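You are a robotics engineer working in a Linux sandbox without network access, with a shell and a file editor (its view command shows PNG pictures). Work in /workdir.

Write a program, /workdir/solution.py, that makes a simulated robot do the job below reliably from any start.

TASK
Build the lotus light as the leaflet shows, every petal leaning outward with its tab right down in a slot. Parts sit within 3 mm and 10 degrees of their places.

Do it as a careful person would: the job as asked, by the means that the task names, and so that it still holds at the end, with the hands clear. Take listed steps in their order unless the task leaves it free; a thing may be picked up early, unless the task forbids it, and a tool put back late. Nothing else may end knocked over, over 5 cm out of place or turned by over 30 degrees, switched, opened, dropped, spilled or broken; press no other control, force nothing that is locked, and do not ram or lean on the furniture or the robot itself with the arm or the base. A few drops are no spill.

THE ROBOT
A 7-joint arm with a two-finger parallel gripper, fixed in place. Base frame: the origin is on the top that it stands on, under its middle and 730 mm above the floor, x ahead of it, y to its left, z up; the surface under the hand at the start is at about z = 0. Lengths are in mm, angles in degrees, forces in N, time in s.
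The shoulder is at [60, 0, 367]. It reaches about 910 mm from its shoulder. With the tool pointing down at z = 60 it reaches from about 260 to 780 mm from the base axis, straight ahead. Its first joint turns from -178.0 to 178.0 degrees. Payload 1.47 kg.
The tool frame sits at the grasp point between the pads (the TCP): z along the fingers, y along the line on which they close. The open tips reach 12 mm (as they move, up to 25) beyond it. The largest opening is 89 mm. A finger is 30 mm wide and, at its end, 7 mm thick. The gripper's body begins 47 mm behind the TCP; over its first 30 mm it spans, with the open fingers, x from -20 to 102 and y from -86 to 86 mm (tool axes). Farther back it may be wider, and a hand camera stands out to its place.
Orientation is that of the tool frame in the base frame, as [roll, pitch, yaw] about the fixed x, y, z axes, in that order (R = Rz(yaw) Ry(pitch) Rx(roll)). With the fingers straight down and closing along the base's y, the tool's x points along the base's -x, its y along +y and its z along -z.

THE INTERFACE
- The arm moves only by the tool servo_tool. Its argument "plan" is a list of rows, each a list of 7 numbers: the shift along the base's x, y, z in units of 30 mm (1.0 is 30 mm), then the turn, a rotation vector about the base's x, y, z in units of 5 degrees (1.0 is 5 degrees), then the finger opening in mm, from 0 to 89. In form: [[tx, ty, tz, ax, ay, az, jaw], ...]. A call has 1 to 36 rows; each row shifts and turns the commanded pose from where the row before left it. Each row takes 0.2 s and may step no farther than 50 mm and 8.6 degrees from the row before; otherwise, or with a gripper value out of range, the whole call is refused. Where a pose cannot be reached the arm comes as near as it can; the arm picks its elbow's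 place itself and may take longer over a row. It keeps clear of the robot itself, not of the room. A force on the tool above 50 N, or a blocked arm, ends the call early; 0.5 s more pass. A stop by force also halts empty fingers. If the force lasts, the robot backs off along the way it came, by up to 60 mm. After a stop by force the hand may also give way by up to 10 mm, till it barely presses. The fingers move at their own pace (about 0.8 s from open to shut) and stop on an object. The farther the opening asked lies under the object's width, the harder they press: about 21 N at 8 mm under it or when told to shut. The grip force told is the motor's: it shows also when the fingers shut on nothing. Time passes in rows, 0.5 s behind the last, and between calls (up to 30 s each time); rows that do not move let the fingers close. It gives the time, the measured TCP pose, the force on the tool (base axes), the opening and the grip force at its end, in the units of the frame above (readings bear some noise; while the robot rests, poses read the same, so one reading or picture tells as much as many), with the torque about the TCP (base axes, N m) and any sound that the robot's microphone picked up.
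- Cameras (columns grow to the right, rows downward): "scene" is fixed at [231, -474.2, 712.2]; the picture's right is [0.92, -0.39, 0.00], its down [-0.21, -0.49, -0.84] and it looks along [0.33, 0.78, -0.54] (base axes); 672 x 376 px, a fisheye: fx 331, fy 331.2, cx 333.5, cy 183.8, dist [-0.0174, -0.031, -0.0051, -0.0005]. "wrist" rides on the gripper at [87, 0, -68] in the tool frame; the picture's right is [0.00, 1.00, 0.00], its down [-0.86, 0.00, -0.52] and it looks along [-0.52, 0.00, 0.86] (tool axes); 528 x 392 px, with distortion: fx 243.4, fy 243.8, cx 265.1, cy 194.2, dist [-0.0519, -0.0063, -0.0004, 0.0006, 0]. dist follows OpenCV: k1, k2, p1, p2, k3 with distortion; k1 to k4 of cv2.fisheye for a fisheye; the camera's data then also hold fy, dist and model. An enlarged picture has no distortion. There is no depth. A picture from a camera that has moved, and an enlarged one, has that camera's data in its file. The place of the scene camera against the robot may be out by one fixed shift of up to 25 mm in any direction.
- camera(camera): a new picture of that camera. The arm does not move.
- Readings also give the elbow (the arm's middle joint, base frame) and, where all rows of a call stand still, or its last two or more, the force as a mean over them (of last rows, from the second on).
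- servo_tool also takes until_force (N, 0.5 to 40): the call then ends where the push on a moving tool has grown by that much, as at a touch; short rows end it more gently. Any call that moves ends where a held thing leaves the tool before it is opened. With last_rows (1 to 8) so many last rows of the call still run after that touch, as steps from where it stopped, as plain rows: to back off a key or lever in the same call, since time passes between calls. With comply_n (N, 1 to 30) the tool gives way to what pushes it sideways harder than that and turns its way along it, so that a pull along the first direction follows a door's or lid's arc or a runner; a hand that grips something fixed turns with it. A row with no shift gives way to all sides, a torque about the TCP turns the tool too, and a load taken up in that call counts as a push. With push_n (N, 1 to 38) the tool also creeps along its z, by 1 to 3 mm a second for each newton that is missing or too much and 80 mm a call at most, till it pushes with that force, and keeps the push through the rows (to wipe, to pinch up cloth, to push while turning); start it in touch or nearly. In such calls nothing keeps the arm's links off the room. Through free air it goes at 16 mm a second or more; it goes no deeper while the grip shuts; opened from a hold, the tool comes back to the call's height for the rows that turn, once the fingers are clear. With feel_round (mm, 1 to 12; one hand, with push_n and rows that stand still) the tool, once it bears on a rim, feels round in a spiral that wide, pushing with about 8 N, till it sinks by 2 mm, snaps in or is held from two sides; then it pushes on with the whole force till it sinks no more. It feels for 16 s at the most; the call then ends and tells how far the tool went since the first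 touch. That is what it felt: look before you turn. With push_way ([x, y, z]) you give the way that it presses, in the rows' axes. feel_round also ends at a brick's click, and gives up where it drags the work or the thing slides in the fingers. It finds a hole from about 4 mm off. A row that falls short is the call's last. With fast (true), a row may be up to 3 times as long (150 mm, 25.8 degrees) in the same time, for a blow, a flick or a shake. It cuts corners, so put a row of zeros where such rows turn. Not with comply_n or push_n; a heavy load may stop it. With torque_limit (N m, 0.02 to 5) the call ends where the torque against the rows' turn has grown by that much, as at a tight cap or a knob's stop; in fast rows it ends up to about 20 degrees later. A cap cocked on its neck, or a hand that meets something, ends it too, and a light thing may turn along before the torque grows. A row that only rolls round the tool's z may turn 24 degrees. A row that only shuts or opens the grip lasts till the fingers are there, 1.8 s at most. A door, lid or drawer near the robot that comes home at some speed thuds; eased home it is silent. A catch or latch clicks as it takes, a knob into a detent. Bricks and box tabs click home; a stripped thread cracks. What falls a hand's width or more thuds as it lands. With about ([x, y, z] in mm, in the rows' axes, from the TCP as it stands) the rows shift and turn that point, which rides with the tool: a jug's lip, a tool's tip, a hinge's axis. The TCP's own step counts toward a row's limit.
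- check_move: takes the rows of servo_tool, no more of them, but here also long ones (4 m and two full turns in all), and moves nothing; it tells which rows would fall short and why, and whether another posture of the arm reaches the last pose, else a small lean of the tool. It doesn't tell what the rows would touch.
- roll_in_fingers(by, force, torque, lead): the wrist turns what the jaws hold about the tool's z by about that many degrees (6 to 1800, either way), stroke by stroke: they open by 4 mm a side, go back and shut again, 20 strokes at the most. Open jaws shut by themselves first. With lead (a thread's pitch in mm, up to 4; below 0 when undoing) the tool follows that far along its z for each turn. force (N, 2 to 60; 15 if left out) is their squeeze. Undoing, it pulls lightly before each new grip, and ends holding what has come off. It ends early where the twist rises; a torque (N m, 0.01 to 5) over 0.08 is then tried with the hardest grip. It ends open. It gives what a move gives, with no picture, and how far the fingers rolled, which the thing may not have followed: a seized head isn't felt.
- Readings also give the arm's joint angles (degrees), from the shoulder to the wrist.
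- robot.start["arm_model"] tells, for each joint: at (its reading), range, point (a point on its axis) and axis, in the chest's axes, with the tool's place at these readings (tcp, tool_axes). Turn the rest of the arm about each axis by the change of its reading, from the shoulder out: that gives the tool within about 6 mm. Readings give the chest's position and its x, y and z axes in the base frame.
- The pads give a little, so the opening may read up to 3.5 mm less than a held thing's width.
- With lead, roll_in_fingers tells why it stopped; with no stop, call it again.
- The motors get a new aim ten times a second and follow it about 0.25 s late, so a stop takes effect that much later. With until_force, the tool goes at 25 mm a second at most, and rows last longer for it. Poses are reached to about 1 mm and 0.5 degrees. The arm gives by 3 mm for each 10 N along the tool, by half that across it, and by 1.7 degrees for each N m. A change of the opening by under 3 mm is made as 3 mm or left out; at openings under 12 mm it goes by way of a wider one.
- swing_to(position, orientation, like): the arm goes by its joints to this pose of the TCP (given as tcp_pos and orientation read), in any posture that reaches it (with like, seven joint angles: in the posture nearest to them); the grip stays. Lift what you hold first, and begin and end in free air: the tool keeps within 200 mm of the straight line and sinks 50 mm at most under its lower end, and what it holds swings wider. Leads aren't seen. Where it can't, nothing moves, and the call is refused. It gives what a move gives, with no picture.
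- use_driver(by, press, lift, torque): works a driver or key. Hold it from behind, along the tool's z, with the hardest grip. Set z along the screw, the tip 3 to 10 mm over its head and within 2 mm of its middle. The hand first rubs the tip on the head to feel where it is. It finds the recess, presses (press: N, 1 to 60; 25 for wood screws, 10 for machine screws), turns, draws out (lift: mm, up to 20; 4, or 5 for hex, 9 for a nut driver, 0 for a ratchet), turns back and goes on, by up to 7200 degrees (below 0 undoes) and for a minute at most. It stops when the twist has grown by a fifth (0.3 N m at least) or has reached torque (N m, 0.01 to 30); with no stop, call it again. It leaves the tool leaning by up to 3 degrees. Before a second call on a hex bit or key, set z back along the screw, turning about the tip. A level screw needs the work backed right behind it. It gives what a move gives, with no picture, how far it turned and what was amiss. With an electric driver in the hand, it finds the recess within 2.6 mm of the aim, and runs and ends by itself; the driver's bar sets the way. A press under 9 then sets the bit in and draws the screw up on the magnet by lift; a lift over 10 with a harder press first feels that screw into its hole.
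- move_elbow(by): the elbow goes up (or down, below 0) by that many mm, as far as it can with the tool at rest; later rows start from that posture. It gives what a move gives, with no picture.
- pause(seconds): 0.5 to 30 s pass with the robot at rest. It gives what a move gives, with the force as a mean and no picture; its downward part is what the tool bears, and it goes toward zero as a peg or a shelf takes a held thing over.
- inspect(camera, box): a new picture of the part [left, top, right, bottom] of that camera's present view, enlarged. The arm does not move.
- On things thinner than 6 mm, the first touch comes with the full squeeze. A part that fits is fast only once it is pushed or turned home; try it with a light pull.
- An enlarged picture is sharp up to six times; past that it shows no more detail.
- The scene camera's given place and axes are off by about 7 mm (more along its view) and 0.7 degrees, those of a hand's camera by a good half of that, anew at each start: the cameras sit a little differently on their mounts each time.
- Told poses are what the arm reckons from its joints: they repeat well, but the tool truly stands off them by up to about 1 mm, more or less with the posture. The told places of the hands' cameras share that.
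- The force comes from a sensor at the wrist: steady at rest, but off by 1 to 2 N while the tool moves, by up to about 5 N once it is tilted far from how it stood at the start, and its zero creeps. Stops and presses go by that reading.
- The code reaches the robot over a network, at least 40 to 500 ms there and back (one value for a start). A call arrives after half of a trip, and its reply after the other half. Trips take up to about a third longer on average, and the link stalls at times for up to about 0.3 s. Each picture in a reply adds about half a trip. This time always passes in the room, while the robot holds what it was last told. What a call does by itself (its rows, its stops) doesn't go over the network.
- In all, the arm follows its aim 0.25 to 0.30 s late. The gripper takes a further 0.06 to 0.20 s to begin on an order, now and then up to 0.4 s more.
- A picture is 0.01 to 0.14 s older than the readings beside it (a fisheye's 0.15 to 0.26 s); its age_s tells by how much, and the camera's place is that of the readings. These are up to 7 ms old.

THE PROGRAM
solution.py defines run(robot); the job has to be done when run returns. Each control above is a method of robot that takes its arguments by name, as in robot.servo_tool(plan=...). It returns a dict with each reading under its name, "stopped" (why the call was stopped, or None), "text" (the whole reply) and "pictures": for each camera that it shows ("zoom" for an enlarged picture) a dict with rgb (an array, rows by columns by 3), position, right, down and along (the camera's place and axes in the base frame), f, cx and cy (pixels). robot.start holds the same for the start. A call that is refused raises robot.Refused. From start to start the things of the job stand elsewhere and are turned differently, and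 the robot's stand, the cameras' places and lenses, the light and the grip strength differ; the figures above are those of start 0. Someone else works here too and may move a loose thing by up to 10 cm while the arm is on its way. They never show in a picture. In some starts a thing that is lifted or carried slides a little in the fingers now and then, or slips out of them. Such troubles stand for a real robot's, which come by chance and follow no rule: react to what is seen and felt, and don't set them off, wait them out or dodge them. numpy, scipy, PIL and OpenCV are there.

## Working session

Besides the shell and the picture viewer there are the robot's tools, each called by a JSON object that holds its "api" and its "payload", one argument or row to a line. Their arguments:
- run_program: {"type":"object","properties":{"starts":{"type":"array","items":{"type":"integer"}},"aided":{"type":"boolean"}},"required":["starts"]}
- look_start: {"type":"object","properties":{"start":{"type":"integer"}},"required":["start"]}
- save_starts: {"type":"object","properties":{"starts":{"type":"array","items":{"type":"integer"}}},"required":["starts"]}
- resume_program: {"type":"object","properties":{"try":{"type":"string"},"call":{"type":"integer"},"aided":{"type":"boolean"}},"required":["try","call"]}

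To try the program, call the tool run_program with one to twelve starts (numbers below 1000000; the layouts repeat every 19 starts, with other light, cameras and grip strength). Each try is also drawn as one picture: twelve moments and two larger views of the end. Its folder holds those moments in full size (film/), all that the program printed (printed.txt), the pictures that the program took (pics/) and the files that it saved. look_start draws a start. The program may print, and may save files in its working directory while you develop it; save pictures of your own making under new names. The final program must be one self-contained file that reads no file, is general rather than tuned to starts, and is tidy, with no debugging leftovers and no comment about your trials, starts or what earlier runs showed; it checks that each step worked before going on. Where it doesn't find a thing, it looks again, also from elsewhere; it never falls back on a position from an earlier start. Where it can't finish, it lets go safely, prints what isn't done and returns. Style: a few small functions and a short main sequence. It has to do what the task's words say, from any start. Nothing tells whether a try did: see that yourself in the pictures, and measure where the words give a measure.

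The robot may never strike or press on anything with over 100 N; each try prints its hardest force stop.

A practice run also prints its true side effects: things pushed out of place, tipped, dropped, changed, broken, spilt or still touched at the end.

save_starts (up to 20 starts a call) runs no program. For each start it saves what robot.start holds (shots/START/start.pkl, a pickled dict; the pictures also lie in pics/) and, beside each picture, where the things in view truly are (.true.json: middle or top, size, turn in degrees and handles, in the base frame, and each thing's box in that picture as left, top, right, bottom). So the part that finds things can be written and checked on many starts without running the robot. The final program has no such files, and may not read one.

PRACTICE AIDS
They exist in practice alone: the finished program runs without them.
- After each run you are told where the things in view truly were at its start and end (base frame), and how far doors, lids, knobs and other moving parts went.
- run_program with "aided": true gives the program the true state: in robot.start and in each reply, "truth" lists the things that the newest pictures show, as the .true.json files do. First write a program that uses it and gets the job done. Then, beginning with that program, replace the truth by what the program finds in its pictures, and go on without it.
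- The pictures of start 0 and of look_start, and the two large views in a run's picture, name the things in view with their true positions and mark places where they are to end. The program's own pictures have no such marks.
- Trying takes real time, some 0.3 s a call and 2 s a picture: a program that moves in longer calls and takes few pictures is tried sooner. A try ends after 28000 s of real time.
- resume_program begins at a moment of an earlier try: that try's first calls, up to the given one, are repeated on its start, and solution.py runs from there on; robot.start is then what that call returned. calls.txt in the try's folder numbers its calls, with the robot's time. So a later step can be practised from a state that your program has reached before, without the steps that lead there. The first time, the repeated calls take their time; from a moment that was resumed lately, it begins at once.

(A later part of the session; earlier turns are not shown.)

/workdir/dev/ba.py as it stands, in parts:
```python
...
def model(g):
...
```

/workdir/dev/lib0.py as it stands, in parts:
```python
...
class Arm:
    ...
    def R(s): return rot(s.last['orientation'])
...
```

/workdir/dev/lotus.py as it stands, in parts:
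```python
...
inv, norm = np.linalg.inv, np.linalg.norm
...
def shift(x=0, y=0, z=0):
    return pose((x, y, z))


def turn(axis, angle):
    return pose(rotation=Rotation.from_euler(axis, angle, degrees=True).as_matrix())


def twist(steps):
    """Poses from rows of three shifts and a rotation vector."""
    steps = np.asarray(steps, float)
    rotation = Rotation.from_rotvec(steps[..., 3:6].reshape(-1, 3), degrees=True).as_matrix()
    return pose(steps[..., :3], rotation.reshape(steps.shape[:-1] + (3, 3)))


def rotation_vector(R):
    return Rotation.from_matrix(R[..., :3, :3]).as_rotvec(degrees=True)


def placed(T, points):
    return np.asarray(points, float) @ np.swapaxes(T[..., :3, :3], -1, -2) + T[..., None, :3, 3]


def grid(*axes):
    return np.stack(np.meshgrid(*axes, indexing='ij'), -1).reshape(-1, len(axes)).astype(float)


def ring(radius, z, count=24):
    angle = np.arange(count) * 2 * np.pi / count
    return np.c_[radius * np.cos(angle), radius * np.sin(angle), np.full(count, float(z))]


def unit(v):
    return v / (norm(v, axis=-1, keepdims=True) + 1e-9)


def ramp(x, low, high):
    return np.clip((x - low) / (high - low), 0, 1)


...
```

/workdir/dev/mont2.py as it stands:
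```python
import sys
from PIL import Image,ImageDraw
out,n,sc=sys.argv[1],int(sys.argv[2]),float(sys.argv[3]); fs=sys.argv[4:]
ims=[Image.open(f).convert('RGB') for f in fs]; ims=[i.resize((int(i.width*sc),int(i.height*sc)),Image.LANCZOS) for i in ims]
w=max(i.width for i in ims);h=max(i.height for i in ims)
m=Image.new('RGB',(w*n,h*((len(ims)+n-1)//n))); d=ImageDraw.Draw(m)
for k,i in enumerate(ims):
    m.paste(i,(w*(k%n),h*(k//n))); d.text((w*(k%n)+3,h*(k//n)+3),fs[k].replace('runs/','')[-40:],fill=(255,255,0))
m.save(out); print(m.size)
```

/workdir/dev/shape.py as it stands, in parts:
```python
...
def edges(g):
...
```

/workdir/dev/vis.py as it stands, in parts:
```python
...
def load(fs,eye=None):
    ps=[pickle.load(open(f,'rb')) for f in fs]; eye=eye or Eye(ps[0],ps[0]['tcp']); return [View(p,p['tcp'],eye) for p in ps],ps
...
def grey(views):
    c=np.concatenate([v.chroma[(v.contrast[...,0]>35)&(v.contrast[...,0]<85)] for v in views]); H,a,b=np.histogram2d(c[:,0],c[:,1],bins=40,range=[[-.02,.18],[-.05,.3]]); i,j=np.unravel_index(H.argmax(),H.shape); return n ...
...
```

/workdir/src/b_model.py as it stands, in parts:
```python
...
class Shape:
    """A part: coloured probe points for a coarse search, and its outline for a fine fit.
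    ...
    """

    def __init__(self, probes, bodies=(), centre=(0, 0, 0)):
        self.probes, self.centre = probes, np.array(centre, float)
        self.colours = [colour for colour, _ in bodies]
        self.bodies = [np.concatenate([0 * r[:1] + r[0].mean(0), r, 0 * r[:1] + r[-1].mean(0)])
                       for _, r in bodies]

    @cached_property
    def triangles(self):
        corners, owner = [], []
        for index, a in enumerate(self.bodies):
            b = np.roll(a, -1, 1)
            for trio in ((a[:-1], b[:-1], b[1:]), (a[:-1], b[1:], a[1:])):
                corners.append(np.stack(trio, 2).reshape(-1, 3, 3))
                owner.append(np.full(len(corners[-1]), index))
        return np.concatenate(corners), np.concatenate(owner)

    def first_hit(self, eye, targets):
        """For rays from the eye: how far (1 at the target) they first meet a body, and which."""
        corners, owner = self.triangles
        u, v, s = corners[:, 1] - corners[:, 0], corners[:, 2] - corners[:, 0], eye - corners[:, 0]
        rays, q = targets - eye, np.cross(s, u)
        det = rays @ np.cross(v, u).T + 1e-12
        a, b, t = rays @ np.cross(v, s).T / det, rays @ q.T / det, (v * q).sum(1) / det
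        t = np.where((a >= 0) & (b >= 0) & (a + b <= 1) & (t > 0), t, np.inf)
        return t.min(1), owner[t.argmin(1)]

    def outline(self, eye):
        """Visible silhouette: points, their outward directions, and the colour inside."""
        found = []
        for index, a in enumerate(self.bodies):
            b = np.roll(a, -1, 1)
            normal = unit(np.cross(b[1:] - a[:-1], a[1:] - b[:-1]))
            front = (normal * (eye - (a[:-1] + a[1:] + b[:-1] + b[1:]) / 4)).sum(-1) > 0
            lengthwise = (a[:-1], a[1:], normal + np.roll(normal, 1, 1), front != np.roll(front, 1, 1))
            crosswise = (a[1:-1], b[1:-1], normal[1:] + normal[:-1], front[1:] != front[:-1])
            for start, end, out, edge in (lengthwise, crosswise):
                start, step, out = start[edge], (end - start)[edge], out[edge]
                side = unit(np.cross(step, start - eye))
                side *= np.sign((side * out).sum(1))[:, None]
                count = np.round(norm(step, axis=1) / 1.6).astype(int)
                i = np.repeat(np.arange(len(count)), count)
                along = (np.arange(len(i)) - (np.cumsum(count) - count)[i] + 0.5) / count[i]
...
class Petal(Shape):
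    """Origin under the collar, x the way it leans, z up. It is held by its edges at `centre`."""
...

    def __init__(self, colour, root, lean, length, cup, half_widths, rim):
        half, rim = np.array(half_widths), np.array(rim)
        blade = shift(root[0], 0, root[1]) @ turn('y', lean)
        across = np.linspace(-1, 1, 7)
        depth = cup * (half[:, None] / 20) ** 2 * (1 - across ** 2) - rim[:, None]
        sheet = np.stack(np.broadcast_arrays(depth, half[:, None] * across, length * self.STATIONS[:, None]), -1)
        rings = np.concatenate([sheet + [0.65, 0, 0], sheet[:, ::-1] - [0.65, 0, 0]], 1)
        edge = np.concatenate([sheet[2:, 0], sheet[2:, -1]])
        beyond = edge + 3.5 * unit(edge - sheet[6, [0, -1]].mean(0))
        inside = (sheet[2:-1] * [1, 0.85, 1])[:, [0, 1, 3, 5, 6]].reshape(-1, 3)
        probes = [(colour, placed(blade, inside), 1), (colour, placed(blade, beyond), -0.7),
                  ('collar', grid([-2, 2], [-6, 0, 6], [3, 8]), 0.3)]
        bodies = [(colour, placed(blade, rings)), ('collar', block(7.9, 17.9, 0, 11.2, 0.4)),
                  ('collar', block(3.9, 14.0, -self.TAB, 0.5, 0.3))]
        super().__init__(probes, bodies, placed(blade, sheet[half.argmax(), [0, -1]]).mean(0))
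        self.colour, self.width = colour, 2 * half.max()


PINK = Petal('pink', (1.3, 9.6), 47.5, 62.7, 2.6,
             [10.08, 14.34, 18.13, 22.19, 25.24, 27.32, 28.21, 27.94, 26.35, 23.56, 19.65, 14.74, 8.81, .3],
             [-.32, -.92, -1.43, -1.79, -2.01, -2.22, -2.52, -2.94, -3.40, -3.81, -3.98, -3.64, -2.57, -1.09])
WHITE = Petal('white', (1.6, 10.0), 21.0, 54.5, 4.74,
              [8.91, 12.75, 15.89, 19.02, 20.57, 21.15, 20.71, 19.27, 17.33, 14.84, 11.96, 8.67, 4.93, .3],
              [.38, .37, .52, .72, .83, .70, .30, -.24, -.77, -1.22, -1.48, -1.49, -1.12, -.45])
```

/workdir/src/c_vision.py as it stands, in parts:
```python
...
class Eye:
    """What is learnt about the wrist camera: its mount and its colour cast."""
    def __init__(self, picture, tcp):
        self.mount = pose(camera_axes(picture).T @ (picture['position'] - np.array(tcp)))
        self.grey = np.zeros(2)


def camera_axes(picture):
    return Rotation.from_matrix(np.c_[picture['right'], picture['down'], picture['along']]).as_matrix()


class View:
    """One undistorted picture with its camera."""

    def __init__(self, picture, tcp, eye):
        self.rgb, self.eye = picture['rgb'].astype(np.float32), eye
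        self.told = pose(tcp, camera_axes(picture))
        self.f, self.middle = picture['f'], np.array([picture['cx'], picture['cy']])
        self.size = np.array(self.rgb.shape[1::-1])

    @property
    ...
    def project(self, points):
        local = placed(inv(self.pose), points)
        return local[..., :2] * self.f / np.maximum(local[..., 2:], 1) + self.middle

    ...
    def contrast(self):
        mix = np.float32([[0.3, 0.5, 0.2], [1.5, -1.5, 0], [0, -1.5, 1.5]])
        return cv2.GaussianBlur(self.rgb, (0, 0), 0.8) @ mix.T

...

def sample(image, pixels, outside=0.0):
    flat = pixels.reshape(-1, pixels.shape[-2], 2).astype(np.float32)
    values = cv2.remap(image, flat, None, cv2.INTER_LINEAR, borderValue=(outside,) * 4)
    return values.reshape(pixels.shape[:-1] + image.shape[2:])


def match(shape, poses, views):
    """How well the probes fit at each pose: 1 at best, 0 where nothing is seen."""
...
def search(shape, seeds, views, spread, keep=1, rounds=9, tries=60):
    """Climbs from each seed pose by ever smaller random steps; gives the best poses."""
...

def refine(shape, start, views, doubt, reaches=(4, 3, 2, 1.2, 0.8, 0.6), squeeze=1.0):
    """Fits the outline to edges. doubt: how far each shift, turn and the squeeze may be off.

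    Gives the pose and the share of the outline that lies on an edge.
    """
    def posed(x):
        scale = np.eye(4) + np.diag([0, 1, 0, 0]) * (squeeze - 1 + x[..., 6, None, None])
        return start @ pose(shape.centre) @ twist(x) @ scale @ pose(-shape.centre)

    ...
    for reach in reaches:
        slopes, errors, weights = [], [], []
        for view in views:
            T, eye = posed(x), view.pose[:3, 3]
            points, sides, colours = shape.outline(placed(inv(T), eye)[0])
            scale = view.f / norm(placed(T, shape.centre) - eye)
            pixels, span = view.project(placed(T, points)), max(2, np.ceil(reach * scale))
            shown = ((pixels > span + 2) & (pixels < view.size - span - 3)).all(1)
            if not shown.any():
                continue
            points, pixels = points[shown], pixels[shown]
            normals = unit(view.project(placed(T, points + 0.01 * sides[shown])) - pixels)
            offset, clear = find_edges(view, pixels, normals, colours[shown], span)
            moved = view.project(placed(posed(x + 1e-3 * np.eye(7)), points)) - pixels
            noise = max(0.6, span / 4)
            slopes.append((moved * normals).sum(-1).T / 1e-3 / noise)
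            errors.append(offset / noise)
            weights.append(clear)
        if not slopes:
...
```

```bash
cd /workdir; cat > dev/t2.py <<'EOF'
from vis import *
vs,ps=load(sorted(glob.glob('runs/007_start9/t*.pkl'))); b,_=load(sorted(glob.glob('runs/007_start9/b*.pkl'))); g=np.array([.055,.055])
v=vs[2]; cv2.imwrite('/tmp/a.png',np.hstack([np.uint8(x.rgb[...,::-1]) for x in vs[:3]]))
for v in vs:
    for nm,P in (('top',[450,-120,26]),('top',[430,-125,26]),('flame',[440,-120,35]),('board',[470,-120,6])):
        u=v.project(np.array([P],float)); print(nm,sample(v.chroma,u)-g,sample(v.contrast,u)[0,0].round(),end=' | ')
    print()
for v in b[:4]:
    for nm,P in (('top',[289+44,-100,26]),('skirt',[289,-172,8]),('board',[289,-200,6])):
        u=v.project(np.array([P],float)); print(nm,sample(v.chroma,u)-g,sample(v.contrast,u)[0,0].round(),end=' | ')
    print()
print(np.load('dev/h9.npy'))
EOF
python dev/t2.py; python dev/mont2.py /tmp/m1.png 2 1.4 runs/005_start1/o0.png runs/005_start4/o1.png runs/007_start9/t1.png runs/006_start5/o0.png
```

```text
top [[ 0.15 -0.57]] 128.0 | top [[ 0.02 -0.19]] 175.0 | flame [[ 0.21 -0.84]] 123.0 | board [[ 0.02 -0.21]] 137.0 | 
top [[ 0.01 -0.19]] 191.0 | top [[ 0.02 -0.19]] 181.0 | flame [[ 0.2  -0.75]] 124.0 | board [[-0.06 -0.06]] 0.0 | 
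top [[ 0.01 -0.18]] 183.0 | top [[ 0.02 -0.18]] 178.0 | flame [[ 0.23 -0.76]] 98.0 | board [[ 0.   -0.04]] 59.0 | 
top [[ 0.03 -0.22]] 124.0 | top [[ 0.02 -0.21]] 134.0 | flame [[ 0.24 -0.71]] 89.0 | board [[ 0.04 -0.01]] 32.0 | 
top [[-0.27 -0.63]] 122.0 | skirt [[-0.44 -0.71]] 34.0 | board [[ 0.02 -0.02]] 45.0 | 
top [[-0.25 -0.61]] 92.0 | skirt [[-0.41 -0.61]] 58.0 | board [[-0.   -0.02]] 70.0 | 
top [[-0.26 -0.61]] 122.0 | skirt [[-0.44 -0.66]] 37.0 | board [[-0.06 -0.06]] 0.0 | 
top [[-0.24 -0.55]] 133.0 | skirt [[-0.42 -0.62]] 62.0 | board [[-0.06 -0.06]] 0.0 | 
[ 1.14  1.33  0.1  -0.15 -0.11  0.14]
(1478, 1100)
```

View /tmp/m1.png

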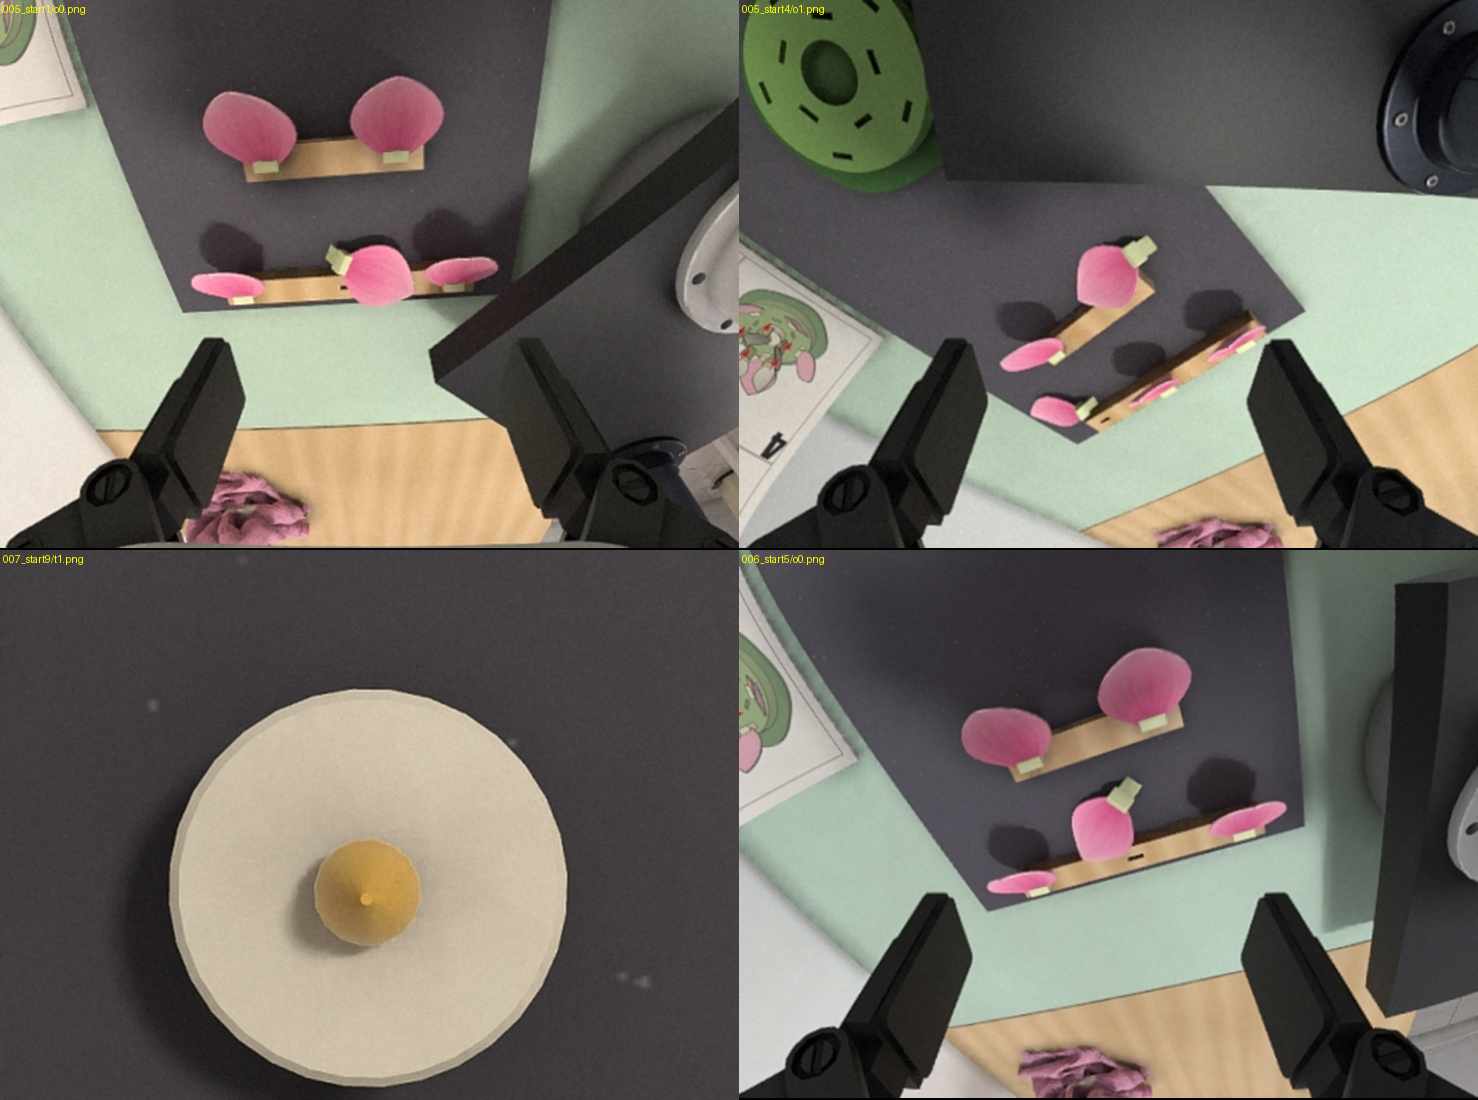

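```bash
cd /workdir; python - <<'EOF'
import pickle,numpy as np,cv2
np.set_printoptions(precision=1,suppress=True)
def hit(f,uv,z):
    p=pickle.load(open(f,'rb')); K=np.array([[p['f'],0,p['cx']],[0,p['fy'],p['cy']],[0,0,1]]); a=cv2.undistortPoints(np.array(uv,float).reshape(-1,1,2)/1.4,K,np.array(p['dist']))[:,0]
    D=a[:,:1]*p['right']+a[:,1:]*p['down']+p['along']; return p['position']+D*((z-p['position'][2])/D[:,2:])
for z in (100,90):
  print(hit('runs/005_start1/o0.pkl',[(437,382)],z),hit('runs/005_start1/o0.pkl',[(430,350)],z-20),hit('runs/005_start4/o1.pkl',[(208,180)],z),hit('runs/006_start5/o0.pkl',[(708,32),(649,467)],z),hit('runs/006_start5/o0.pkl',[(656,33),(628,435)],z-20))
print(hit('runs/005_start4/o1.pkl',[(640,120)],108))
print(hit('runs/006_start5/o0.pkl',[(277,231),(444,176),(442,155)],22)-[324,-350,0],hit('runs/006_start5/o0.pkl',[(249,361),(566,276)],6)-[324,-350,0])
a=np.radians(45); R=np.array([[np.cos(a),np.sin(a),0],[-np.sin(a),np.cos(a),0],[0,0,1]])
print((hit('runs/005_start1/o0.pkl',[(247,182),(424,169),(422,142),(229,305),(473,292)],22)-[477,-18,0])@R.T)
EOF
```

```text
[[137.1 215.2 100. ]] [[147.9 207.9  80. ]] [[136.2 215.  100. ]] [[ 131.9 -133.2  100. ]
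 [ 128.8  225.9  100. ]] [[ 142.6 -135.7   80. ]
 [ 140.4  196.5   80. ]]
[[127.4 222.1  90. ]] [[139.7 213.7  70. ]] [[141. 218.  90.]] [[ 123.1 -131.6   90. ]
 [ 119.8  249.3   90. ]] [[ 135.3 -134.4   70. ]
 [ 133.   215.7   70. ]]
[[-62.  180.1 108. ]]
[[ 57.7 268.9  22. ]
 [-74.9 269.3  22. ]
 [-76.9 254.5  22. ]] [[ 162.5  399.     6. ]
 [-162.5  398.8    6. ]]
[[  55.3  271.1   22. ]
 [ -75.2  271.4   22. ]
 [ -73.8  252.5   22. ]
 [ 101.1  380.9   22. ]
 [-119.4  382.4   22. ]]
```

```bash
cd /workdir; python - <<'EOF'
import re
s=open('src/b_model.py').read()
s=s.replace('''        self.colour, self.width = colour, 2 * half.max()
''','''        self.colour, self.width, self.name = colour, 2 * half.max(), colour + ' petal'
        self.attitudes = [turn('z', yaw) @ turn('y', tilt) for yaw in range(0, 360, 30)
                          for tilt in (2, 40, 75, -115)]
        self.spins, self.rest, self.foot, self.squeeze = [np.eye(4)], rest, -self.TAB, 12
''').replace("def __init__(self, colour, root, lean,","def __init__(self, colour, rest, root, lean,")
s=s.replace("Petal('pink', (1.3","Petal('pink', 52, (1.3").replace("Petal('white', (1.6","Petal('white', 73, (1.6")
s=s.replace('''PINK = Petal(''','''class Light(Shape):
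    """The tea light; origin under its middle."""

    def __init__(self):
        def lathe(*profile):
            return np.array([ring(radius, z) for radius, z in profile])
        probes = [('cream', ring(14, 20), 1), ('cream', ring(24, 20), -0.5),
                  ('flame', np.r_[ring(2, 26, 4), ring(2, 30, 4)], 0.5)]
        bodies = [('cup', lathe((19, 0), (19, 18.4))), ('cream', lathe((19, 18.5), (19, 19.2), (18.3, 20))),
                  ('flame', lathe((2, 22), (4.6, 25.5), (4.6, 28), (0.5, 37)))]
        super().__init__(probes, bodies, (0, 0, 16))
        self.colour, self.width, self.name = 'cream', 38, 'tea light'
        self.attitudes = [np.eye(4)] + [turn('z', yaw) @ turn('y', 90) for yaw in range(0, 360, 45)]
        self.spins, self.rest, self.foot, self.squeeze = [turn('z', a) for a in range(0, 360, 30)], 0, 0, 10


class Base(Shape):
    """The lotus base; origin in the middle of its top, x toward an inner slot."""
    INNER = [turn('z', 72 * k) @ shift(33) for k in range(5)]
    OUTER = [turn('z', 36 + 72 * k) @ shift(53) for k in range(5)]
    SLOT = np.array([2.15, 7.2, 0])

    def __init__(self):
        slots = np.array(self.INNER + self.OUTER)
        probes = [('green', np.r_[ring(25, 0, 6), ring(45, 0, 12), ring(60, 0)], 1), ('green', ring(95, -20), -1),
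                  ('dark', placed(slots, grid([0], [-4, 0, 4], [0])).reshape(-1, 3), 0.5)]
        super().__init__(probes, [('green', np.array([ring(64, -20), ring(64, -0.2)]))])
        rim = np.r_[grid([-1, 1], np.linspace(-0.8, 0.8, 8), [0]), grid([-0.5, 0, 0.5], [-1, 1], [0])]
        points = placed(slots, rim * self.SLOT).reshape(-1, 3)
        sides = placed(slots, rim * self.SLOT - np.trunc(rim)).reshape(-1, 3) - points
        points = np.r_[points, ring(64, 0, 90), ring(19.6, 0, 30)]
        self.edges = points, np.r_[sides, ring(1, 0, 90), -ring(1, 0, 30)], np.full(len(points), 'green')

    def outline(self, eye):
        return self.edges


def border(half_x, half_y, z):
    """Points round a rectangle."""
    along = np.linspace(-0.95, 0.95, 16)
    return np.r_[grid([-1, 1], along, [1]), grid(along, [-1, 1], [1])] * [half_x, half_y, z]


PINK = Petal(''')
s=s.rstrip('\n')+'''
LIGHT, BASE = Light(), Base()
SEATS = {LIGHT: [shift(z=-8) @ spin for spin in LIGHT.spins], PINK: BASE.OUTER, WHITE: BASE.INNER}
BOARD = Shape([('board', border(160 - inset, 400 - inset, 6), np.sign(inset)) for inset in (-25, -6, 6, 25)])
SLOPE = turn('y', -54)
LEAFLET = Shape([('white', placed(SLOPE, np.r_[grid([8], range(-200, 201, 20), [0]),
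                                               grid(range(10, 150, 14), [-203, 203], [0])]), 1),
                 ('white', np.r_[grid([-10], range(-200, 201, 20), [0]),
                                 grid(range(0, 40, 4), [-222, 222], [0])], -1)])

'''
s=s.replace('''    def first_hit(self''','''    @cached_property
    def cloud(self):
        corners = self.triangles[0]
        return np.unique(np.r_[corners[:, 0], corners.mean(1)].round(1), axis=0)

    def first_hit(self''')
open('src/b_model.py','w').write(s)

s=open('src/c_vision.py').read()
s=s.replace('''        self.grey = np.zeros(2)
''','''        self.f, self.middle = picture['f'], np.array([picture['cx'], picture['cy']])
        self.size, self.grey = np.array(picture['rgb'].shape[1::-1]), np.zeros(2)
''')
s=s.replace('''    def __init__(self, picture, tcp, eye):
        self.rgb, self.eye = picture['rgb'].astype(np.float32), eye
        self.told = pose(tcp, camera_axes(picture))
''','''    def __init__(self, picture, hand, width, eye):
        self.rgb, self.hand, self.width, self.eye = picture['rgb'].astype(np.float32), hand, width, eye
        self.told = pose(hand[:3, 3], camera_axes(picture))
''')
a=s.index("    @cached_property\n    def colours"); b=s.index("def sample(")
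s=s[:a]+'''    @cached_property
    def clear(self):
        """1 where the fingers are not in the picture."""
        mask = np.ones(self.rgb.shape[:2], np.float32)
        for low, high in finger_boxes(self.width):
            corners = self.project(placed(self.hand, grid(*zip(low - 1, high + 1))))
            cv2.fillConvexPoly(mask, cv2.convexHull(np.int32(corners.clip(-9999, 9999))), 0)
        return mask

    @cached_property
    def colours(self):
        """How well each pixel fits each material (0 to 1, a half if unknown), by hue against the board's."""
        red, blue = np.moveaxis(self.chroma - self.eye.grey.astype(np.float32), -1, 0)
        level = self.contrast[..., 0]
        lit = ramp(level, 35, 55)
        pale = lit * ramp(np.abs(red + 0.005 - 0.15 * blue), 0.065, 0.035)
        maps = dict(pink=lit * ramp(red, 0.12, 0.22) * ramp(blue, -0.2, -0.1),
                    white=pale * ramp(blue, -0.04, -0.08) * ramp(blue, -0.34, -0.27),
                    collar=lit * ramp(np.abs(red + 0.02), 0.11, 0.07) * ramp(np.abs(blue + 0.38), 0.19, 0.12),
                    cream=lit * ramp(np.abs(red - 0.02), 0.08, 0.05) * ramp(np.abs(blue + 0.2), 0.12, 0.07),
                    flame=ramp(red, 0.08, 0.16) * ramp(blue, -0.5, -0.65),
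                    green=ramp(red, -0.12, -0.2) * ramp(blue, -0.3, -0.42),
                    board=ramp(np.hypot(red, blue), 0.1, 0.06), cup=0 * lit,
                    dark=ramp(level / (cv2.GaussianBlur(level, (0, 0), 12) + 1), 0.9, 0.6))
        return {name: (0.5 + (fit - 0.5) * self.clear).astype(np.float32) for name, fit in maps.items()}


'''+s[b:]
s=s.replace("def refine(shape, start, views, doubt, reaches=(4, 3, 2, 1.2, 0.8, 0.6), squeeze=1.0):","""def unhidden(points, eye, others):
    \"\"\"Which points no other thing hides from the eye.\"\"\"
    shown = np.ones(len(points), bool)
    for shape, T in others:
        local, source = placed(inv(T), points), placed(inv(T), eye)[0]
        near = norm(np.cross(unit(local - source), shape.centre - source), axis=1) < shape.radius
        if near.any():
            shown[near] &= shape.first_hit(source, local[near])[0] > 1
    return shown


def refine(shape, start, views, doubt, others=(), squeeze=1.0, reaches=(4, 3, 2, 1.2, 0.8, 0.6)):""")
s=s.replace('''            if not shown.any():
                continue
''','''            shown[shown] = unhidden(placed(T, points + 0.3 * sides)[shown], eye, others)
            if not shown.any():
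                continue
''')
open('src/c_vision.py','w').write(s)
s=open('src/b_model.py').read()
s=s.replace('''    def first_hit(self''','''    @cached_property
    def radius(self):
        return norm(self.cloud - self.centre, axis=1).max()

    def first_hit(self''',1)
open('src/b_model.py','w').write(s)
EOF
cat > src/d_arm.py <<'EOF'

# ---------------------------------------------------------------- the arm and the room

DOWN = turn('y', 180)
HOVER = 190


class Trouble(Exception):
    """A step could not be done."""


def fingertip(width):
    """How far the fingertips reach beyond the TCP."""
    return np.sqrt(55 ** 2 - (width / 2 - 8.9) ** 2) - 30


def finger_boxes(width):
    tip, y = fingertip(width), width / 2
    one = np.array([[[-15.5, y, tip - 41], [15.5, y + 7, tip]], [[-8, y, tip - 41], [8, y + 13, tip - 9.5]],
                    [[-14, y, tip - 62], [14, y + 24, tip - 28]]])
    other = one * [1, -1, 1]
    return np.r_[one, np.sort(other, axis=1)]


def hand_boxes(width):
    y = width / 2 + 45
    return np.r_[finger_boxes(width), [[[-26, -y, -95], [26, y, -44]], [[-42, -60, -170], [42, 60, -70]],
                                       [[-61, -20, -130], [-28, 20, -80]], [[30, -30, -112], [117, 30, -62]]]]


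def hand_points(width):
    """Points on the hand's surface, closest together at the fingertips."""
    counts = [(9, 3, 7), (5, 3, 5), (3, 2, 2)] * 2 + [(3, 5, 3)] * 4
    return np.concatenate([grid(*map(np.linspace, low, high, count))
                           for (low, high), count in zip(hand_boxes(width), counts)])


def solid(T, low, high, is_round=False):
    low, high = np.array(low, float), np.array(high, float)
    return inv(T @ pose((low + high) / 2)), (high - low) / 2, is_round


def distance(points, solids):
    """Distance of each point from the nearest of some boxes and upright cylinders."""
    nearest = np.full(points.shape[:-1], np.inf)
    for inverse, half, is_round in solids:
        local = np.abs(placed(inverse, points))
        if is_round:
            local[..., 0], local[..., 1] = norm(local[..., :2], axis=-1), 0
        nearest = np.minimum(nearest, (local - half).max(-1))
    return nearest


TABLE = solid(shift(), (-2e3, -2e3, -500), (2e3, 2e3, 0))
MOUNT = [solid(shift(), (-170, -137, 0), (141, 219, 104)), solid(shift(-110, 175), (-50, -50, 0), (50, 50, 2e3), True)]
TRUNK = [solid(shift(60), (-75, -75, 0), (75, 75, 300), True), solid(shift(60), (-110, -110, 280), (110, 110, 450), True)]


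def furniture(board, leaflet):
    """The walls, the leaflet, and the board with its racks."""
    racks = [((-75, y - 11, 0), (55, y + 11, 22)) for y in (260, -230)]
    racks += [((-120, y - 11, 0), (100, y + 11, 22)) for y in (370, -330)]
    walls = [((340, -2e3, 0), (900, 2e3, 2e3)), ((-2e3, -900, 0), (2e3, -575, 2e3))]
    return ([solid(board, *box) for box in [((-161, -401, -50), (161, 401, 6))] + racks + walls]
            + [solid(leaflet @ SLOPE, (-5, -216, -260), (335, 216, 5))])


class Arm:
    """Moves the arm and reckons its postures."""

    def __init__(self, robot):
        self.robot, self.reading, model = robot, robot.start, robot.start['arm_model']
        chest = np.array(robot.start['chest position'])
        self.zero, self.axes = np.array(model['at']), unit(np.array(model['axis']))
        self.points, self.limits = np.array(model['point']) + chest, np.array(model['range']).T
        self.tool = pose(model['tcp'] + chest, Rotation.from_matrix(np.array(model['tool_axes']).T).as_matrix())
        self.aim, self.opening = self.pose, min(89, self.width)

    @property
    def pose(self):
        rotation = Rotation.from_euler('xyz', self.reading['orientation'], degrees=True)
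        return pose(self.reading['tcp_pos'], rotation.as_matrix())

    @property
    def width(self):
        return self.reading['width']

    @property
    def joints(self):
        return np.array(self.reading['joint angles'])

    def forward(self, joints):
        """Tool poses, joint places and joint axes for rows of joint angles."""
        turns = Rotation.from_rotvec(((joints - self.zero)[..., None] * self.axes).reshape(-1, 3), degrees=True)
        turns = turns.as_matrix().reshape(-1, 7, 3, 3)
        links = pose(self.points - (turns @ self.points[..., None])[..., 0], turns)
        for i in range(1, 7):
            links[:, i] = links[:, i - 1] @ links[:, i]
        return (links[:, 6] @ self.tool, placed(links, self.points[:, None])[:, :, 0],
                (links[..., :3, :3] @ self.axes[..., None])[..., 0])

    def inverse(self, target, joints, rounds):
        """Joint angles for the target from each row of guesses, and which of them reach it."""
        low, high = self.limits + [[10], [-10]]
        for _ in range(rounds):
            T, places, axes = self.forward(joints)
            error = np.c_[(target - T)[:, :3, 3] / 300, np.radians(rotation_vector(target @ inv(T)))]
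            J = np.concatenate([np.cross(axes, T[:, None, :3, 3] - places) / 300, axes], 2)
            for _ in range(2):
                step = (J @ np.linalg.solve(J.transpose(0, 2, 1) @ J + 1e-3 * np.eye(6), error[..., None]))[..., 0]
                J = J * ~((joints <= low) & (step < 0) | (joints >= high) & (step > 0))[..., None]
            step *= np.minimum(1, 0.5 / (np.abs(step).max(1, keepdims=True) + 1e-9))
            joints = np.clip(joints + np.degrees(step), low, high)
        return joints, norm(error, axis=1) < 2e-3

    def link_gap(self, joints, solids):
        """Least distance of the arm's links from the solids and of its wrist from its own trunk."""
        T, places, _ = self.forward(joints)
        chain = np.concatenate([places[:, [2, 3, 4, 6]], placed(T, [[0, 0, -170]])], 1)
        spheres = np.concatenate([chain[:, :-1] + t * np.diff(chain, axis=1) for t in (0, 0.33, 0.67)], 1)
        return np.minimum(distance(spheres, solids).min(1) - 65, distance(chain[:, 2:], TRUNK).min(1) - 45)

    def posture(self, path, solids):
        """A good posture for the last pose of a short path, from which all of it can be followed."""
        heading = np.degrees(np.arctan2(path[0][1, 3], path[0][0, 3] - self.points[0, 0]))
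        joints = np.array([[heading + swivel, 15 * side, -0.8 * swivel, 130, 0, 50, roll]
                           for swivel, side in ((0, 1), (-50, 1), (50, 1), (-80, -1), (80, -1))
                           for roll in (-160, -70, 0, 70, 160)], float)
        cost = np.zeros(len(joints))
        for index, target in enumerate(path):
            before, (joints, reached) = joints, self.inverse(target, joints, 8 if index else 25)
            reached &= self.link_gap(joints, solids) > 0
            if index:
                reached &= np.abs(joints - before).max(1) < 35
            cost += (np.abs(joints[:, 4]) + 4 * np.maximum(0, 20 - joints[:, 5])
                     + 3 * np.maximum(0, np.abs(joints[:, 6]) - 155)) / len(path)
            joints, cost = joints[reached], cost[reached]
            if not len(joints):
                return None
        cost += 0.5 * np.abs(joints[:, 2]) + 0.1 * np.abs(joints - self.joints).sum(1)
        return joints[cost.argmin()]

    def move(self, target, opening=None, step=45, **guard):
        """Goes straight to the target; gives the reason if it was stopped."""
        self.opening = self.opening if opening is None else float(np.clip(opening, 0, 89))
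        way, swivel = (target - self.aim)[:3, 3], rotation_vector(target @ inv(self.aim))
        count = int(np.clip(np.ceil(max(norm(way) / step, norm(swivel) / 8)), 1, 36))
        row = [*(way / count / 30).tolist(), *(swivel / count / 5).tolist(), self.opening]
        self.reading = self.robot.servo_tool(plan=[row] * count, **guard)
        self.aim = self.pose if self.reading['stopped'] else target.copy()
        self.aim[:3, 3] += 0.4 * (self.pose - self.aim)[:3, 3]
        return self.reading['stopped']

    def grip(self, opening):
        self.move(self.aim, opening)

    def swing(self, joints):
        """Goes by the joints to a posture; tells whether it got there."""
        target = self.forward(joints[None])[0][0]
        angles = Rotation.from_matrix(target[:3, :3]).as_euler('xyz', degrees=True)
        try:
            self.reading = self.robot.swing_to(position=target[:3, 3].tolist(), orientation=angles.tolist(),
                                               like=joints.tolist())
        except self.robot.Refused:
            return False
        self.aim = self.pose if self.reading['stopped'] else target
        return not self.reading['stopped']

    def travel(self, goal, solids, load):
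        """Swings to a posture, by way of a drawn-in one where the direct way is not free."""
        def drawn_in(joints):
            wrist = self.forward(joints[None])[1][0, 4] - self.points[0]
            return np.array([np.degrees(np.arctan2(wrist[1], wrist[0])), -15, 0, 135, 0, 60, joints[6]])

        def gap(route):
            stops = [self.joints] + route
            joints = np.concatenate([np.linspace(a, b, 25) for a, b in zip(stops, stops[1:])])
            tool = placed(self.forward(joints)[0], np.r_[hand_points(self.width)[::3], load])
            return min(self.link_gap(joints, solids).min(), distance(tool, solids + TRUNK).min(), 5)

        first, last = drawn_in(self.joints), drawn_in(goal)
        routes = [[goal], [(first + last) / 2, goal], [first, last, goal]]
        if not any(all(map(self.swing, route)) for route in sorted(routes, key=gap, reverse=True)):
            raise Trouble('the arm found no way to its next place')


def raised(T, height):
    return shift(z=height) @ T


def hovering(T):
    return raised(T, max(HOVER - T[2, 3], 0))

EOF
cat > src/e_job.py <<'EOF'

# ---------------------------------------------------------------- looking

class Bench:
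    """What is known of the workplace, and the looks that keep it up to date."""

    def __init__(self, robot):
        self.arm = Arm(robot)
        self.eye = Eye(robot.start['pictures']['wrist'], robot.start['tcp_pos'])
        self.fixed, self.loose, self.seated = [TABLE] + MOUNT, [], []
        self.board = self.base = self.held = None

    def solids(self):
        if self.base is None:
            return self.fixed
        return self.fixed + [solid(self.base, (-65, -65, -20), (65, 65, 0), True),
                             solid(self.base, (-85, -85, -20), (85, 85, -14), True)]

    def things(self, but=None):
        """Each known part with its pose."""
        return ([thing for thing in self.loose if thing is not but]
                + [(part, self.base @ seat) for part, seat in self.seated])

    def gap(self, hand, width, but=None):
        """Least room round the hand on its way straight down to this pose."""
        path = np.array([raised(hand, height) for height in (0, 12, 30, 60)])
        gap = distance(placed(path, hand_points(width)), self.solids() + TRUNK).min()
        near = [placed(T, part.cloud) for part, T in self.things(but) if norm((T - hand)[:2, 3]) < 220]
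        if near and gap > 0:
            boxes = [solid(shift(), low, high) for low, high in hand_boxes(width)]
            gap = min(gap, distance(placed(inv(path[:3]), np.concatenate(near)), boxes).min())
        return gap

    def posture(self, hand):
        """A posture above this pose from which the hand can go straight down to it."""
        top = hovering(hand)
        return self.arm.posture([hand, pose((hand + top)[:3, 3] / 2, hand[:3, :3]), top], self.solids())

    def travel(self, joints):
        """Rises clear of the parts, then swings to a posture."""
        if self.arm.pose[2, 3] < HOVER - 5:
            self.arm.move(hovering(self.arm.aim))
        load = placed(self.held[1], self.held[0].cloud[::20]) if self.held else np.zeros((0, 3))
        self.arm.travel(joints, self.solids() + [solid(shift(), (-2e3, -2e3, 0), (2e3, 2e3, 95))], load)

    def photo(self, point, radius):
        """An enlarged picture of what lies within a radius of a point."""
        eye, hand = self.eye, self.arm.pose
        local = placed(inv(hand @ self.camera_in_hand), point)[0]
        half = eye.size / 2 * np.clip(2 * eye.f * radius / norm(local) / eye.size[1], 1 / 6, 1)
        middle = np.clip(local[:2] / local[2] * eye.f + eye.middle, half, eye.size - half)
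        reply = self.arm.robot.inspect(camera='wrist', box=np.r_[middle - half, middle + half].tolist())
        return View(reply['pictures']['zoom'], hand, self.arm.width, eye)

    @cached_property
    def camera_in_hand(self):
        start = self.arm.robot.start
        rotation = Rotation.from_euler('xyz', start['orientation'], degrees=True).as_matrix()
        picture = start['pictures']['wrist']
        return inv(pose(start['tcp_pos'], rotation)) @ pose(picture['position'], camera_axes(picture))

    def look(self, point, radius, away, headings, count, leans=(15, 0, 30, -15)):
        """Pictures of a point from the first few headings that the arm can take."""
        views, taken = [], []
        ray = self.camera_in_hand[:3, 3] + away * np.array([-0.26, 0, 0.966])
        for heading, lean in product(headings, leans):
            if len(views) == count or any(abs((heading - other + 180) % 360 - 180) < 40 for other in taken):
                continue
            hand = pose(point) @ turn('z', heading) @ turn('y', -lean) @ DOWN @ pose(-ray)
            joints = self.gap(hand, 60) > 10 and self.arm.posture([hand], self.solids())
            if np.ndim(joints):
                self.travel(joints)
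                views.append(self.photo(point, radius))
                taken.append(heading)
        return views

    def find_workplace(self):
        """Finds the base, the board and the leaflet, and learns the camera's errors."""
        self.arm.grip(20)
        views = []
        for headings in ((-55, 0, 55), (-85, -28, 28, 85)):
            for heading in headings:
                self.travel(np.array([heading, -25, 0, 125, 0, 60, 0], float))
                views.append(self.photo(placed(self.arm.pose @ self.camera_in_hand, [0, 0, 400])[0], 400))
            self.eye.grey = board_hue(views)
            self.base = find_base(views)
            if self.base is not None:
                break
        else:
            raise Trouble('the lotus base was not found')
        self.map_room(views)
        self.calibrate()
        self.map_room(views)

    def map_room(self, views):
        x, y = self.base[:2, 3]
        seeds = [shift(x, y) @ turn('z', yaw) @ shift(35) for yaw in range(-90, 90, 6)]
        board = search(BOARD, seeds, views, (25, 25, 0, 0, 0, 3), rounds=14)[0]
        self.board = board @ turn('z', 180 * (board[:2, 0] @ board[:2, 3] < 0))
        seeds = [self.board @ shift(175, y) for y in range(-150, 151, 25)]
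        leaflet = search(LEAFLET, seeds, views, (10, 12, 0, 0, 0, 1.5))[0]
        self.fixed = [TABLE] + MOUNT + furniture(self.board, leaflet)
        self.leaflet = leaflet

    def calibrate(self):
        """Finds the camera's true mount and the base's pose from looks round the base."""
        centre = self.base[:3, 3]
        headings = np.degrees(np.arctan2(centre[1], centre[0])) + np.array([-140, -65, 65, 140, 180, 100, -100, 20, -20])
        views = self.look(centre, 80, 250, headings, 4, leans=(12, 0, -12))
        views += self.look(centre, 80, 250, headings[::-1], 2, leans=(-14, 28))
        fits = []
        for view in views:
            seeds = fits[:1] and [fits[0][1]] or [self.base @ turn('z', yaw) for yaw in range(0, 72, 6)]
            T = search(BASE, seeds, [view], (4, 4, 2, 0, 0, 2))[0]
            T, quality = refine(BASE, T, [view], (5, 5, 5, 1, 1, 3))
            if quality > 0.5:
                fits.append((view, T))
        if len(fits) < 3:
            raise Trouble('the slots of the base could not be made out')
        marks, mount, base = BASE.edges[0][::7], self.eye.mount, fits[0][1]
        base = shift(*base[:2, 3], 26) @ turn('z', rotation_vector(base)[2])
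        pixels = [view.project(placed(T, marks)) for view, T in fits]

        def misfit(x):
            self.eye.mount, self.base = mount @ twist(x[:6]), base @ shift(*x[6:9]) @ turn('z', x[9])
            errors = [view.project(placed(self.base, marks)) - seen for (view, _), seen in zip(fits, pixels)]
            return np.r_[np.ravel(errors) / 2, x[:6] / [5, 5, 5, 1, 1, 1], x[8] / 0.7]
        self.cal = misfit(least_squares(misfit, np.zeros(10), diff_step=None, x_scale=[1, 1, 1, .2, .2, .2, 1, 1, 1, 1]).x)

    def survey(self, spot, parts):
        """Looks at the table round a spot and notes the parts of these kinds that lie loose there."""
        facing = rotation_vector(self.board)[2] - 90
        views = self.look(spot, 185, 400, facing + np.array([-55, 0, 55, -95, 95, -135, 135, 180]), 3)
        if len(views) < 2:
            return
        for part in parts:
            self.loose = [(kind, T) for kind, T in self.loose if kind is not part or norm(T[:2, 3] - spot[:2]) > 200]
            cloud = spot * [1, 1, 0] + grid(range(-230, 231, 7), range(-230, 231, 7), (9, 24, 39, 54))
            cloud = cloud[(distance(cloud, self.solids()) > 0) & (placed(inv(self.board), cloud)[:, 1] < 590)]
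            self.loose += [(part, T) for T in detect(part, views, cloud, self.things())]
        self.views = views


def board_hue(views):
    """The hue of the dark board, which is the darkest of the table round the robot."""
    table = grid(range(150, 650, 10), range(-600, 600, 10), [6])
    table = table[(norm(table, axis=1) < 650) & (distance(table, MOUNT) > 70)]
    samples = np.concatenate([sample(np.dstack([view.chroma, view.contrast[..., 0], view.clear]), view.project(table))
                              for view in views])
    samples = samples[samples[:, 3] > 0.99]
    return np.median(samples[samples[:, 2] < np.percentile(samples[:, 2], 25), :2], axis=0)


def find_base(views):
    places = pose(grid(range(100, 750, 15), range(-650, 650, 15), [26]))
    T = search(BASE, places[np.argsort(-match(BASE, places, views))[:5]], views, (8, 8, 0, 0, 0, 20))[0]
    return T if max(match(BASE, T, [view]) for view in views) > 0.5 else None


def detect(part, views, cloud, known):
    """Poses of the parts of one kind that stand out among these candidate points."""
    heat = np.array([sample(cv2.blur(view.colours[part.colour], (9, 9)), view.project(cloud), 0.5) for view in views])
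    heat, found = heat.mean(0) + heat.min(0), []

    def explain(shape, T):
        corners = placed(T, shape.cloud)
        heat[norm(cloud - placed(T, shape.centre), axis=1) < 28] = 0
        for view in views:
            outline = cv2.convexHull(np.int32(view.project(corners).clip(-9999, 9999)))
            cv2.fillConvexPoly(view.colours[part.colour], outline, 0.5)

    for shape, T in known:
        explain(shape, T)
    for _ in range(14):
        if heat.max() < 1.2:
            break
        peak = cloud[heat.argmax()]
        heat[norm(cloud - peak, axis=1) < 20] = 0
        if np.mean([sample(view.colours[part.colour], view.project([peak]), 0.5) for view in views]) < 0.6:
            continue
        seeds = [pose(peak) @ attitude @ pose(-part.centre) for attitude in part.attitudes]
        others = known + [(part, T) for T in found]
        fits = [refine(part, T, views, (5, 5, 5, 10, 10, 10), others)
                for T in search(part, seeds, views, (7, 7, 7, 10, 10, 10), keep=3, rounds=10)]
        T, quality = max(fits, key=lambda fit: fit[1] - (placed(fit[0], part.cloud)[:, 2].min() < -5))
        DEBUG('detect', part.name, peak, T, [q for _, q in fits], match(part, T, views))
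        if quality > 0.5 and match(part, T, views) > 0.25:
            found.append(T)
            explain(part, T)
    return found

EOF
cat > dev/z_dev.py <<'EOF'

import pickle, time
np.set_printoptions(precision=2, suppress=True, linewidth=200)
def show(a):
    if isinstance(a,np.ndarray) and a.shape==(4,4): return f'{a[:3,3].round(2)}<{Rotation.from_matrix(a[:3,:3]).as_euler("ZYX",degrees=True).round(1)}'
    if isinstance(a,(float,np.floating)): return f'{a:.2f}'
    if isinstance(a,list): return '['+' '.join(map(show,a))+']'
    return str(a)
def DEBUG(*a): print(*map(show,a))
EOF
cat > dev/z_log.py <<'EOF'
_photo=Bench.photo; _n=[0]
def photo(self,point,radius):
    v=_photo(self,point,radius); _n[0]+=1
    pickle.dump(dict(rgb=np.uint8(v.rgb),hand=v.hand,width=v.width,told=v.told,f=v.f,middle=v.middle,mount=self.eye.mount,grey=self.eye.grey,base=self.base,board=self.board,point=point,held=self.held and (self.held[0].name,self.held[1]),things=[(p.name,T) for p,T in self.things()],t=self.arm.reading['t']),open(f'v{_n[0]:03d}.pkl','wb')); DEBUG('photo',_n[0],self.arm.reading['t'],v.hand)
    return v
Bench.photo=photo
_swing=Arm.swing
def swing(self,q):
    ok=_swing(self,q); e=np.abs(self.joints-q).max()
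    if not ok or e>12: DEBUG('SWING',ok,q,self.joints,self.reading['stopped'])
    return ok
Arm.swing=swing
_move=Arm.move
def move(self,T,*a,**k):
    s=_move(self,T,*a,**k); e=norm((self.pose-T)[:3,3])
    if s or e>2: DEBUG('  move',self.reading['t'],'short by',(self.pose-T)[:3,3],(s or '')[:90],[l for l in self.reading['text'].split('\n') if 'reach' in l or 'short' in l])
    return s
Arm.move=move
EOF
cat > dev/z_run1.py <<'EOF'
def run(robot):
    b=Bench(robot); t=time.process_time(); b.find_workplace(); DEBUG('base',b.base,'board',b.board,'leaflet',inv(b.board)@b.leaflet,'mount',b.eye.mount,'grey',b.eye.grey,'rms',np.sqrt(np.mean(b.cal[:-7]**2))*2,b.cal[-7:],time.process_time()-t)
    for spot,parts in (((60,-60,20),[LIGHT]),((-5,310,25),[PINK]),((-5,-280,25),[WHITE])):
        b.survey(placed(b.board,spot)[0],parts)
    for p,T in b.loose: DEBUG(p.name,inv(b.board)@T)
    pickle.dump(dict(base=b.base,board=b.board,leaflet=b.leaflet,loose=[(p.name,T) for p,T in b.loose],start={k:v for k,v in robot.start.items()}),open('state.pkl','wb')); print(time.process_time()-t)
EOF
cat > dev/build.sh <<'EOF'
#!/bin/sh
cd /workdir; cat src/*.py dev/z_dev.py > dev/lotus.py
[ -n "$1" ] && cat src/*.py dev/z_dev.py dev/z_log.py dev/$1 > solution.py
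exit 0
EOF
dev/build.sh z_run1.py; python - <<'EOF'
import sys,pickle,time; sys.path.insert(0,'dev')
from lotus import *
class R: start=pickle.load(open('shots/9/start.pkl','rb'))
b=Bench(R); a=b.arm
for q in ([0,-25,0,125,0,60,0],[0,-15,0,135,0,60,0],[0,-25,0,100,0,55,0],[0,-10,0,110,0,60,0],[0,-20,0,110,0,50,0],a.joints): DEBUG(q,a.forward(np.array([q],float))[0][0])
t=time.time(); print(b.posture(shift(364,0,68)@DOWN),time.time()-t)
t=time.time(); print(b.gap(shift(364,0,68)@DOWN,50),time.time()-t, len(hand_points(50)),len(PINK.cloud))
EOF
```

```text
[0 -25 0 125 0 60 0] [490.22   0.2  465.62]<[  0. -20. 180.]
[0 -15 0 135 0 60 0] [446.1    0.19 312.65]<[  0.   0. 180.]
[0 -25 0 100 0 55 0] [532.39   0.2  717.76]<[  0. -50. 180.]
[0 -10 0 110 0 60 0] [567.3    0.2  475.53]<[  0. -20. 180.]
[0 -20 0 110 0 50 0] [568.41   0.2  597.51]<[  0. -40. 180.]
[-53.9 -21.9   5.4 144.5   2.4  57.3 129.9] [ 290.78 -257.82  291.91]<[ 179.9    0.  -180. ]
[  56.66  -33.45  -61.25  158.23  -41.01   47.43 -149.54] 0.01157522201538086
45.40922134061907 0.0018019676208496094 732 831
```

```bash
cd /workdir; sed -i 's/\[heading, -25, 0, 125, 0, 60, 0\]/[heading, -29, 0, 127, 0, 72, 0]/' src/e_job.py; dev/build.sh z_run1.py; python - <<'EOF'
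import sys,pickle,time; sys.path.insert(0,'dev')
from lotus import *
class R: start=pickle.load(open('shots/9/start.pkl','rb'))
b=Bench(R); a=b.arm
for q in ([0,-29,0,127,0,72,0],): DEBUG(q,a.forward(np.array([q],float))[0][0])
EOF
```

```text
[0 -29 0 127 0 72 0] [431.38   0.19 447.92]<[  0. -10. 180.]
```

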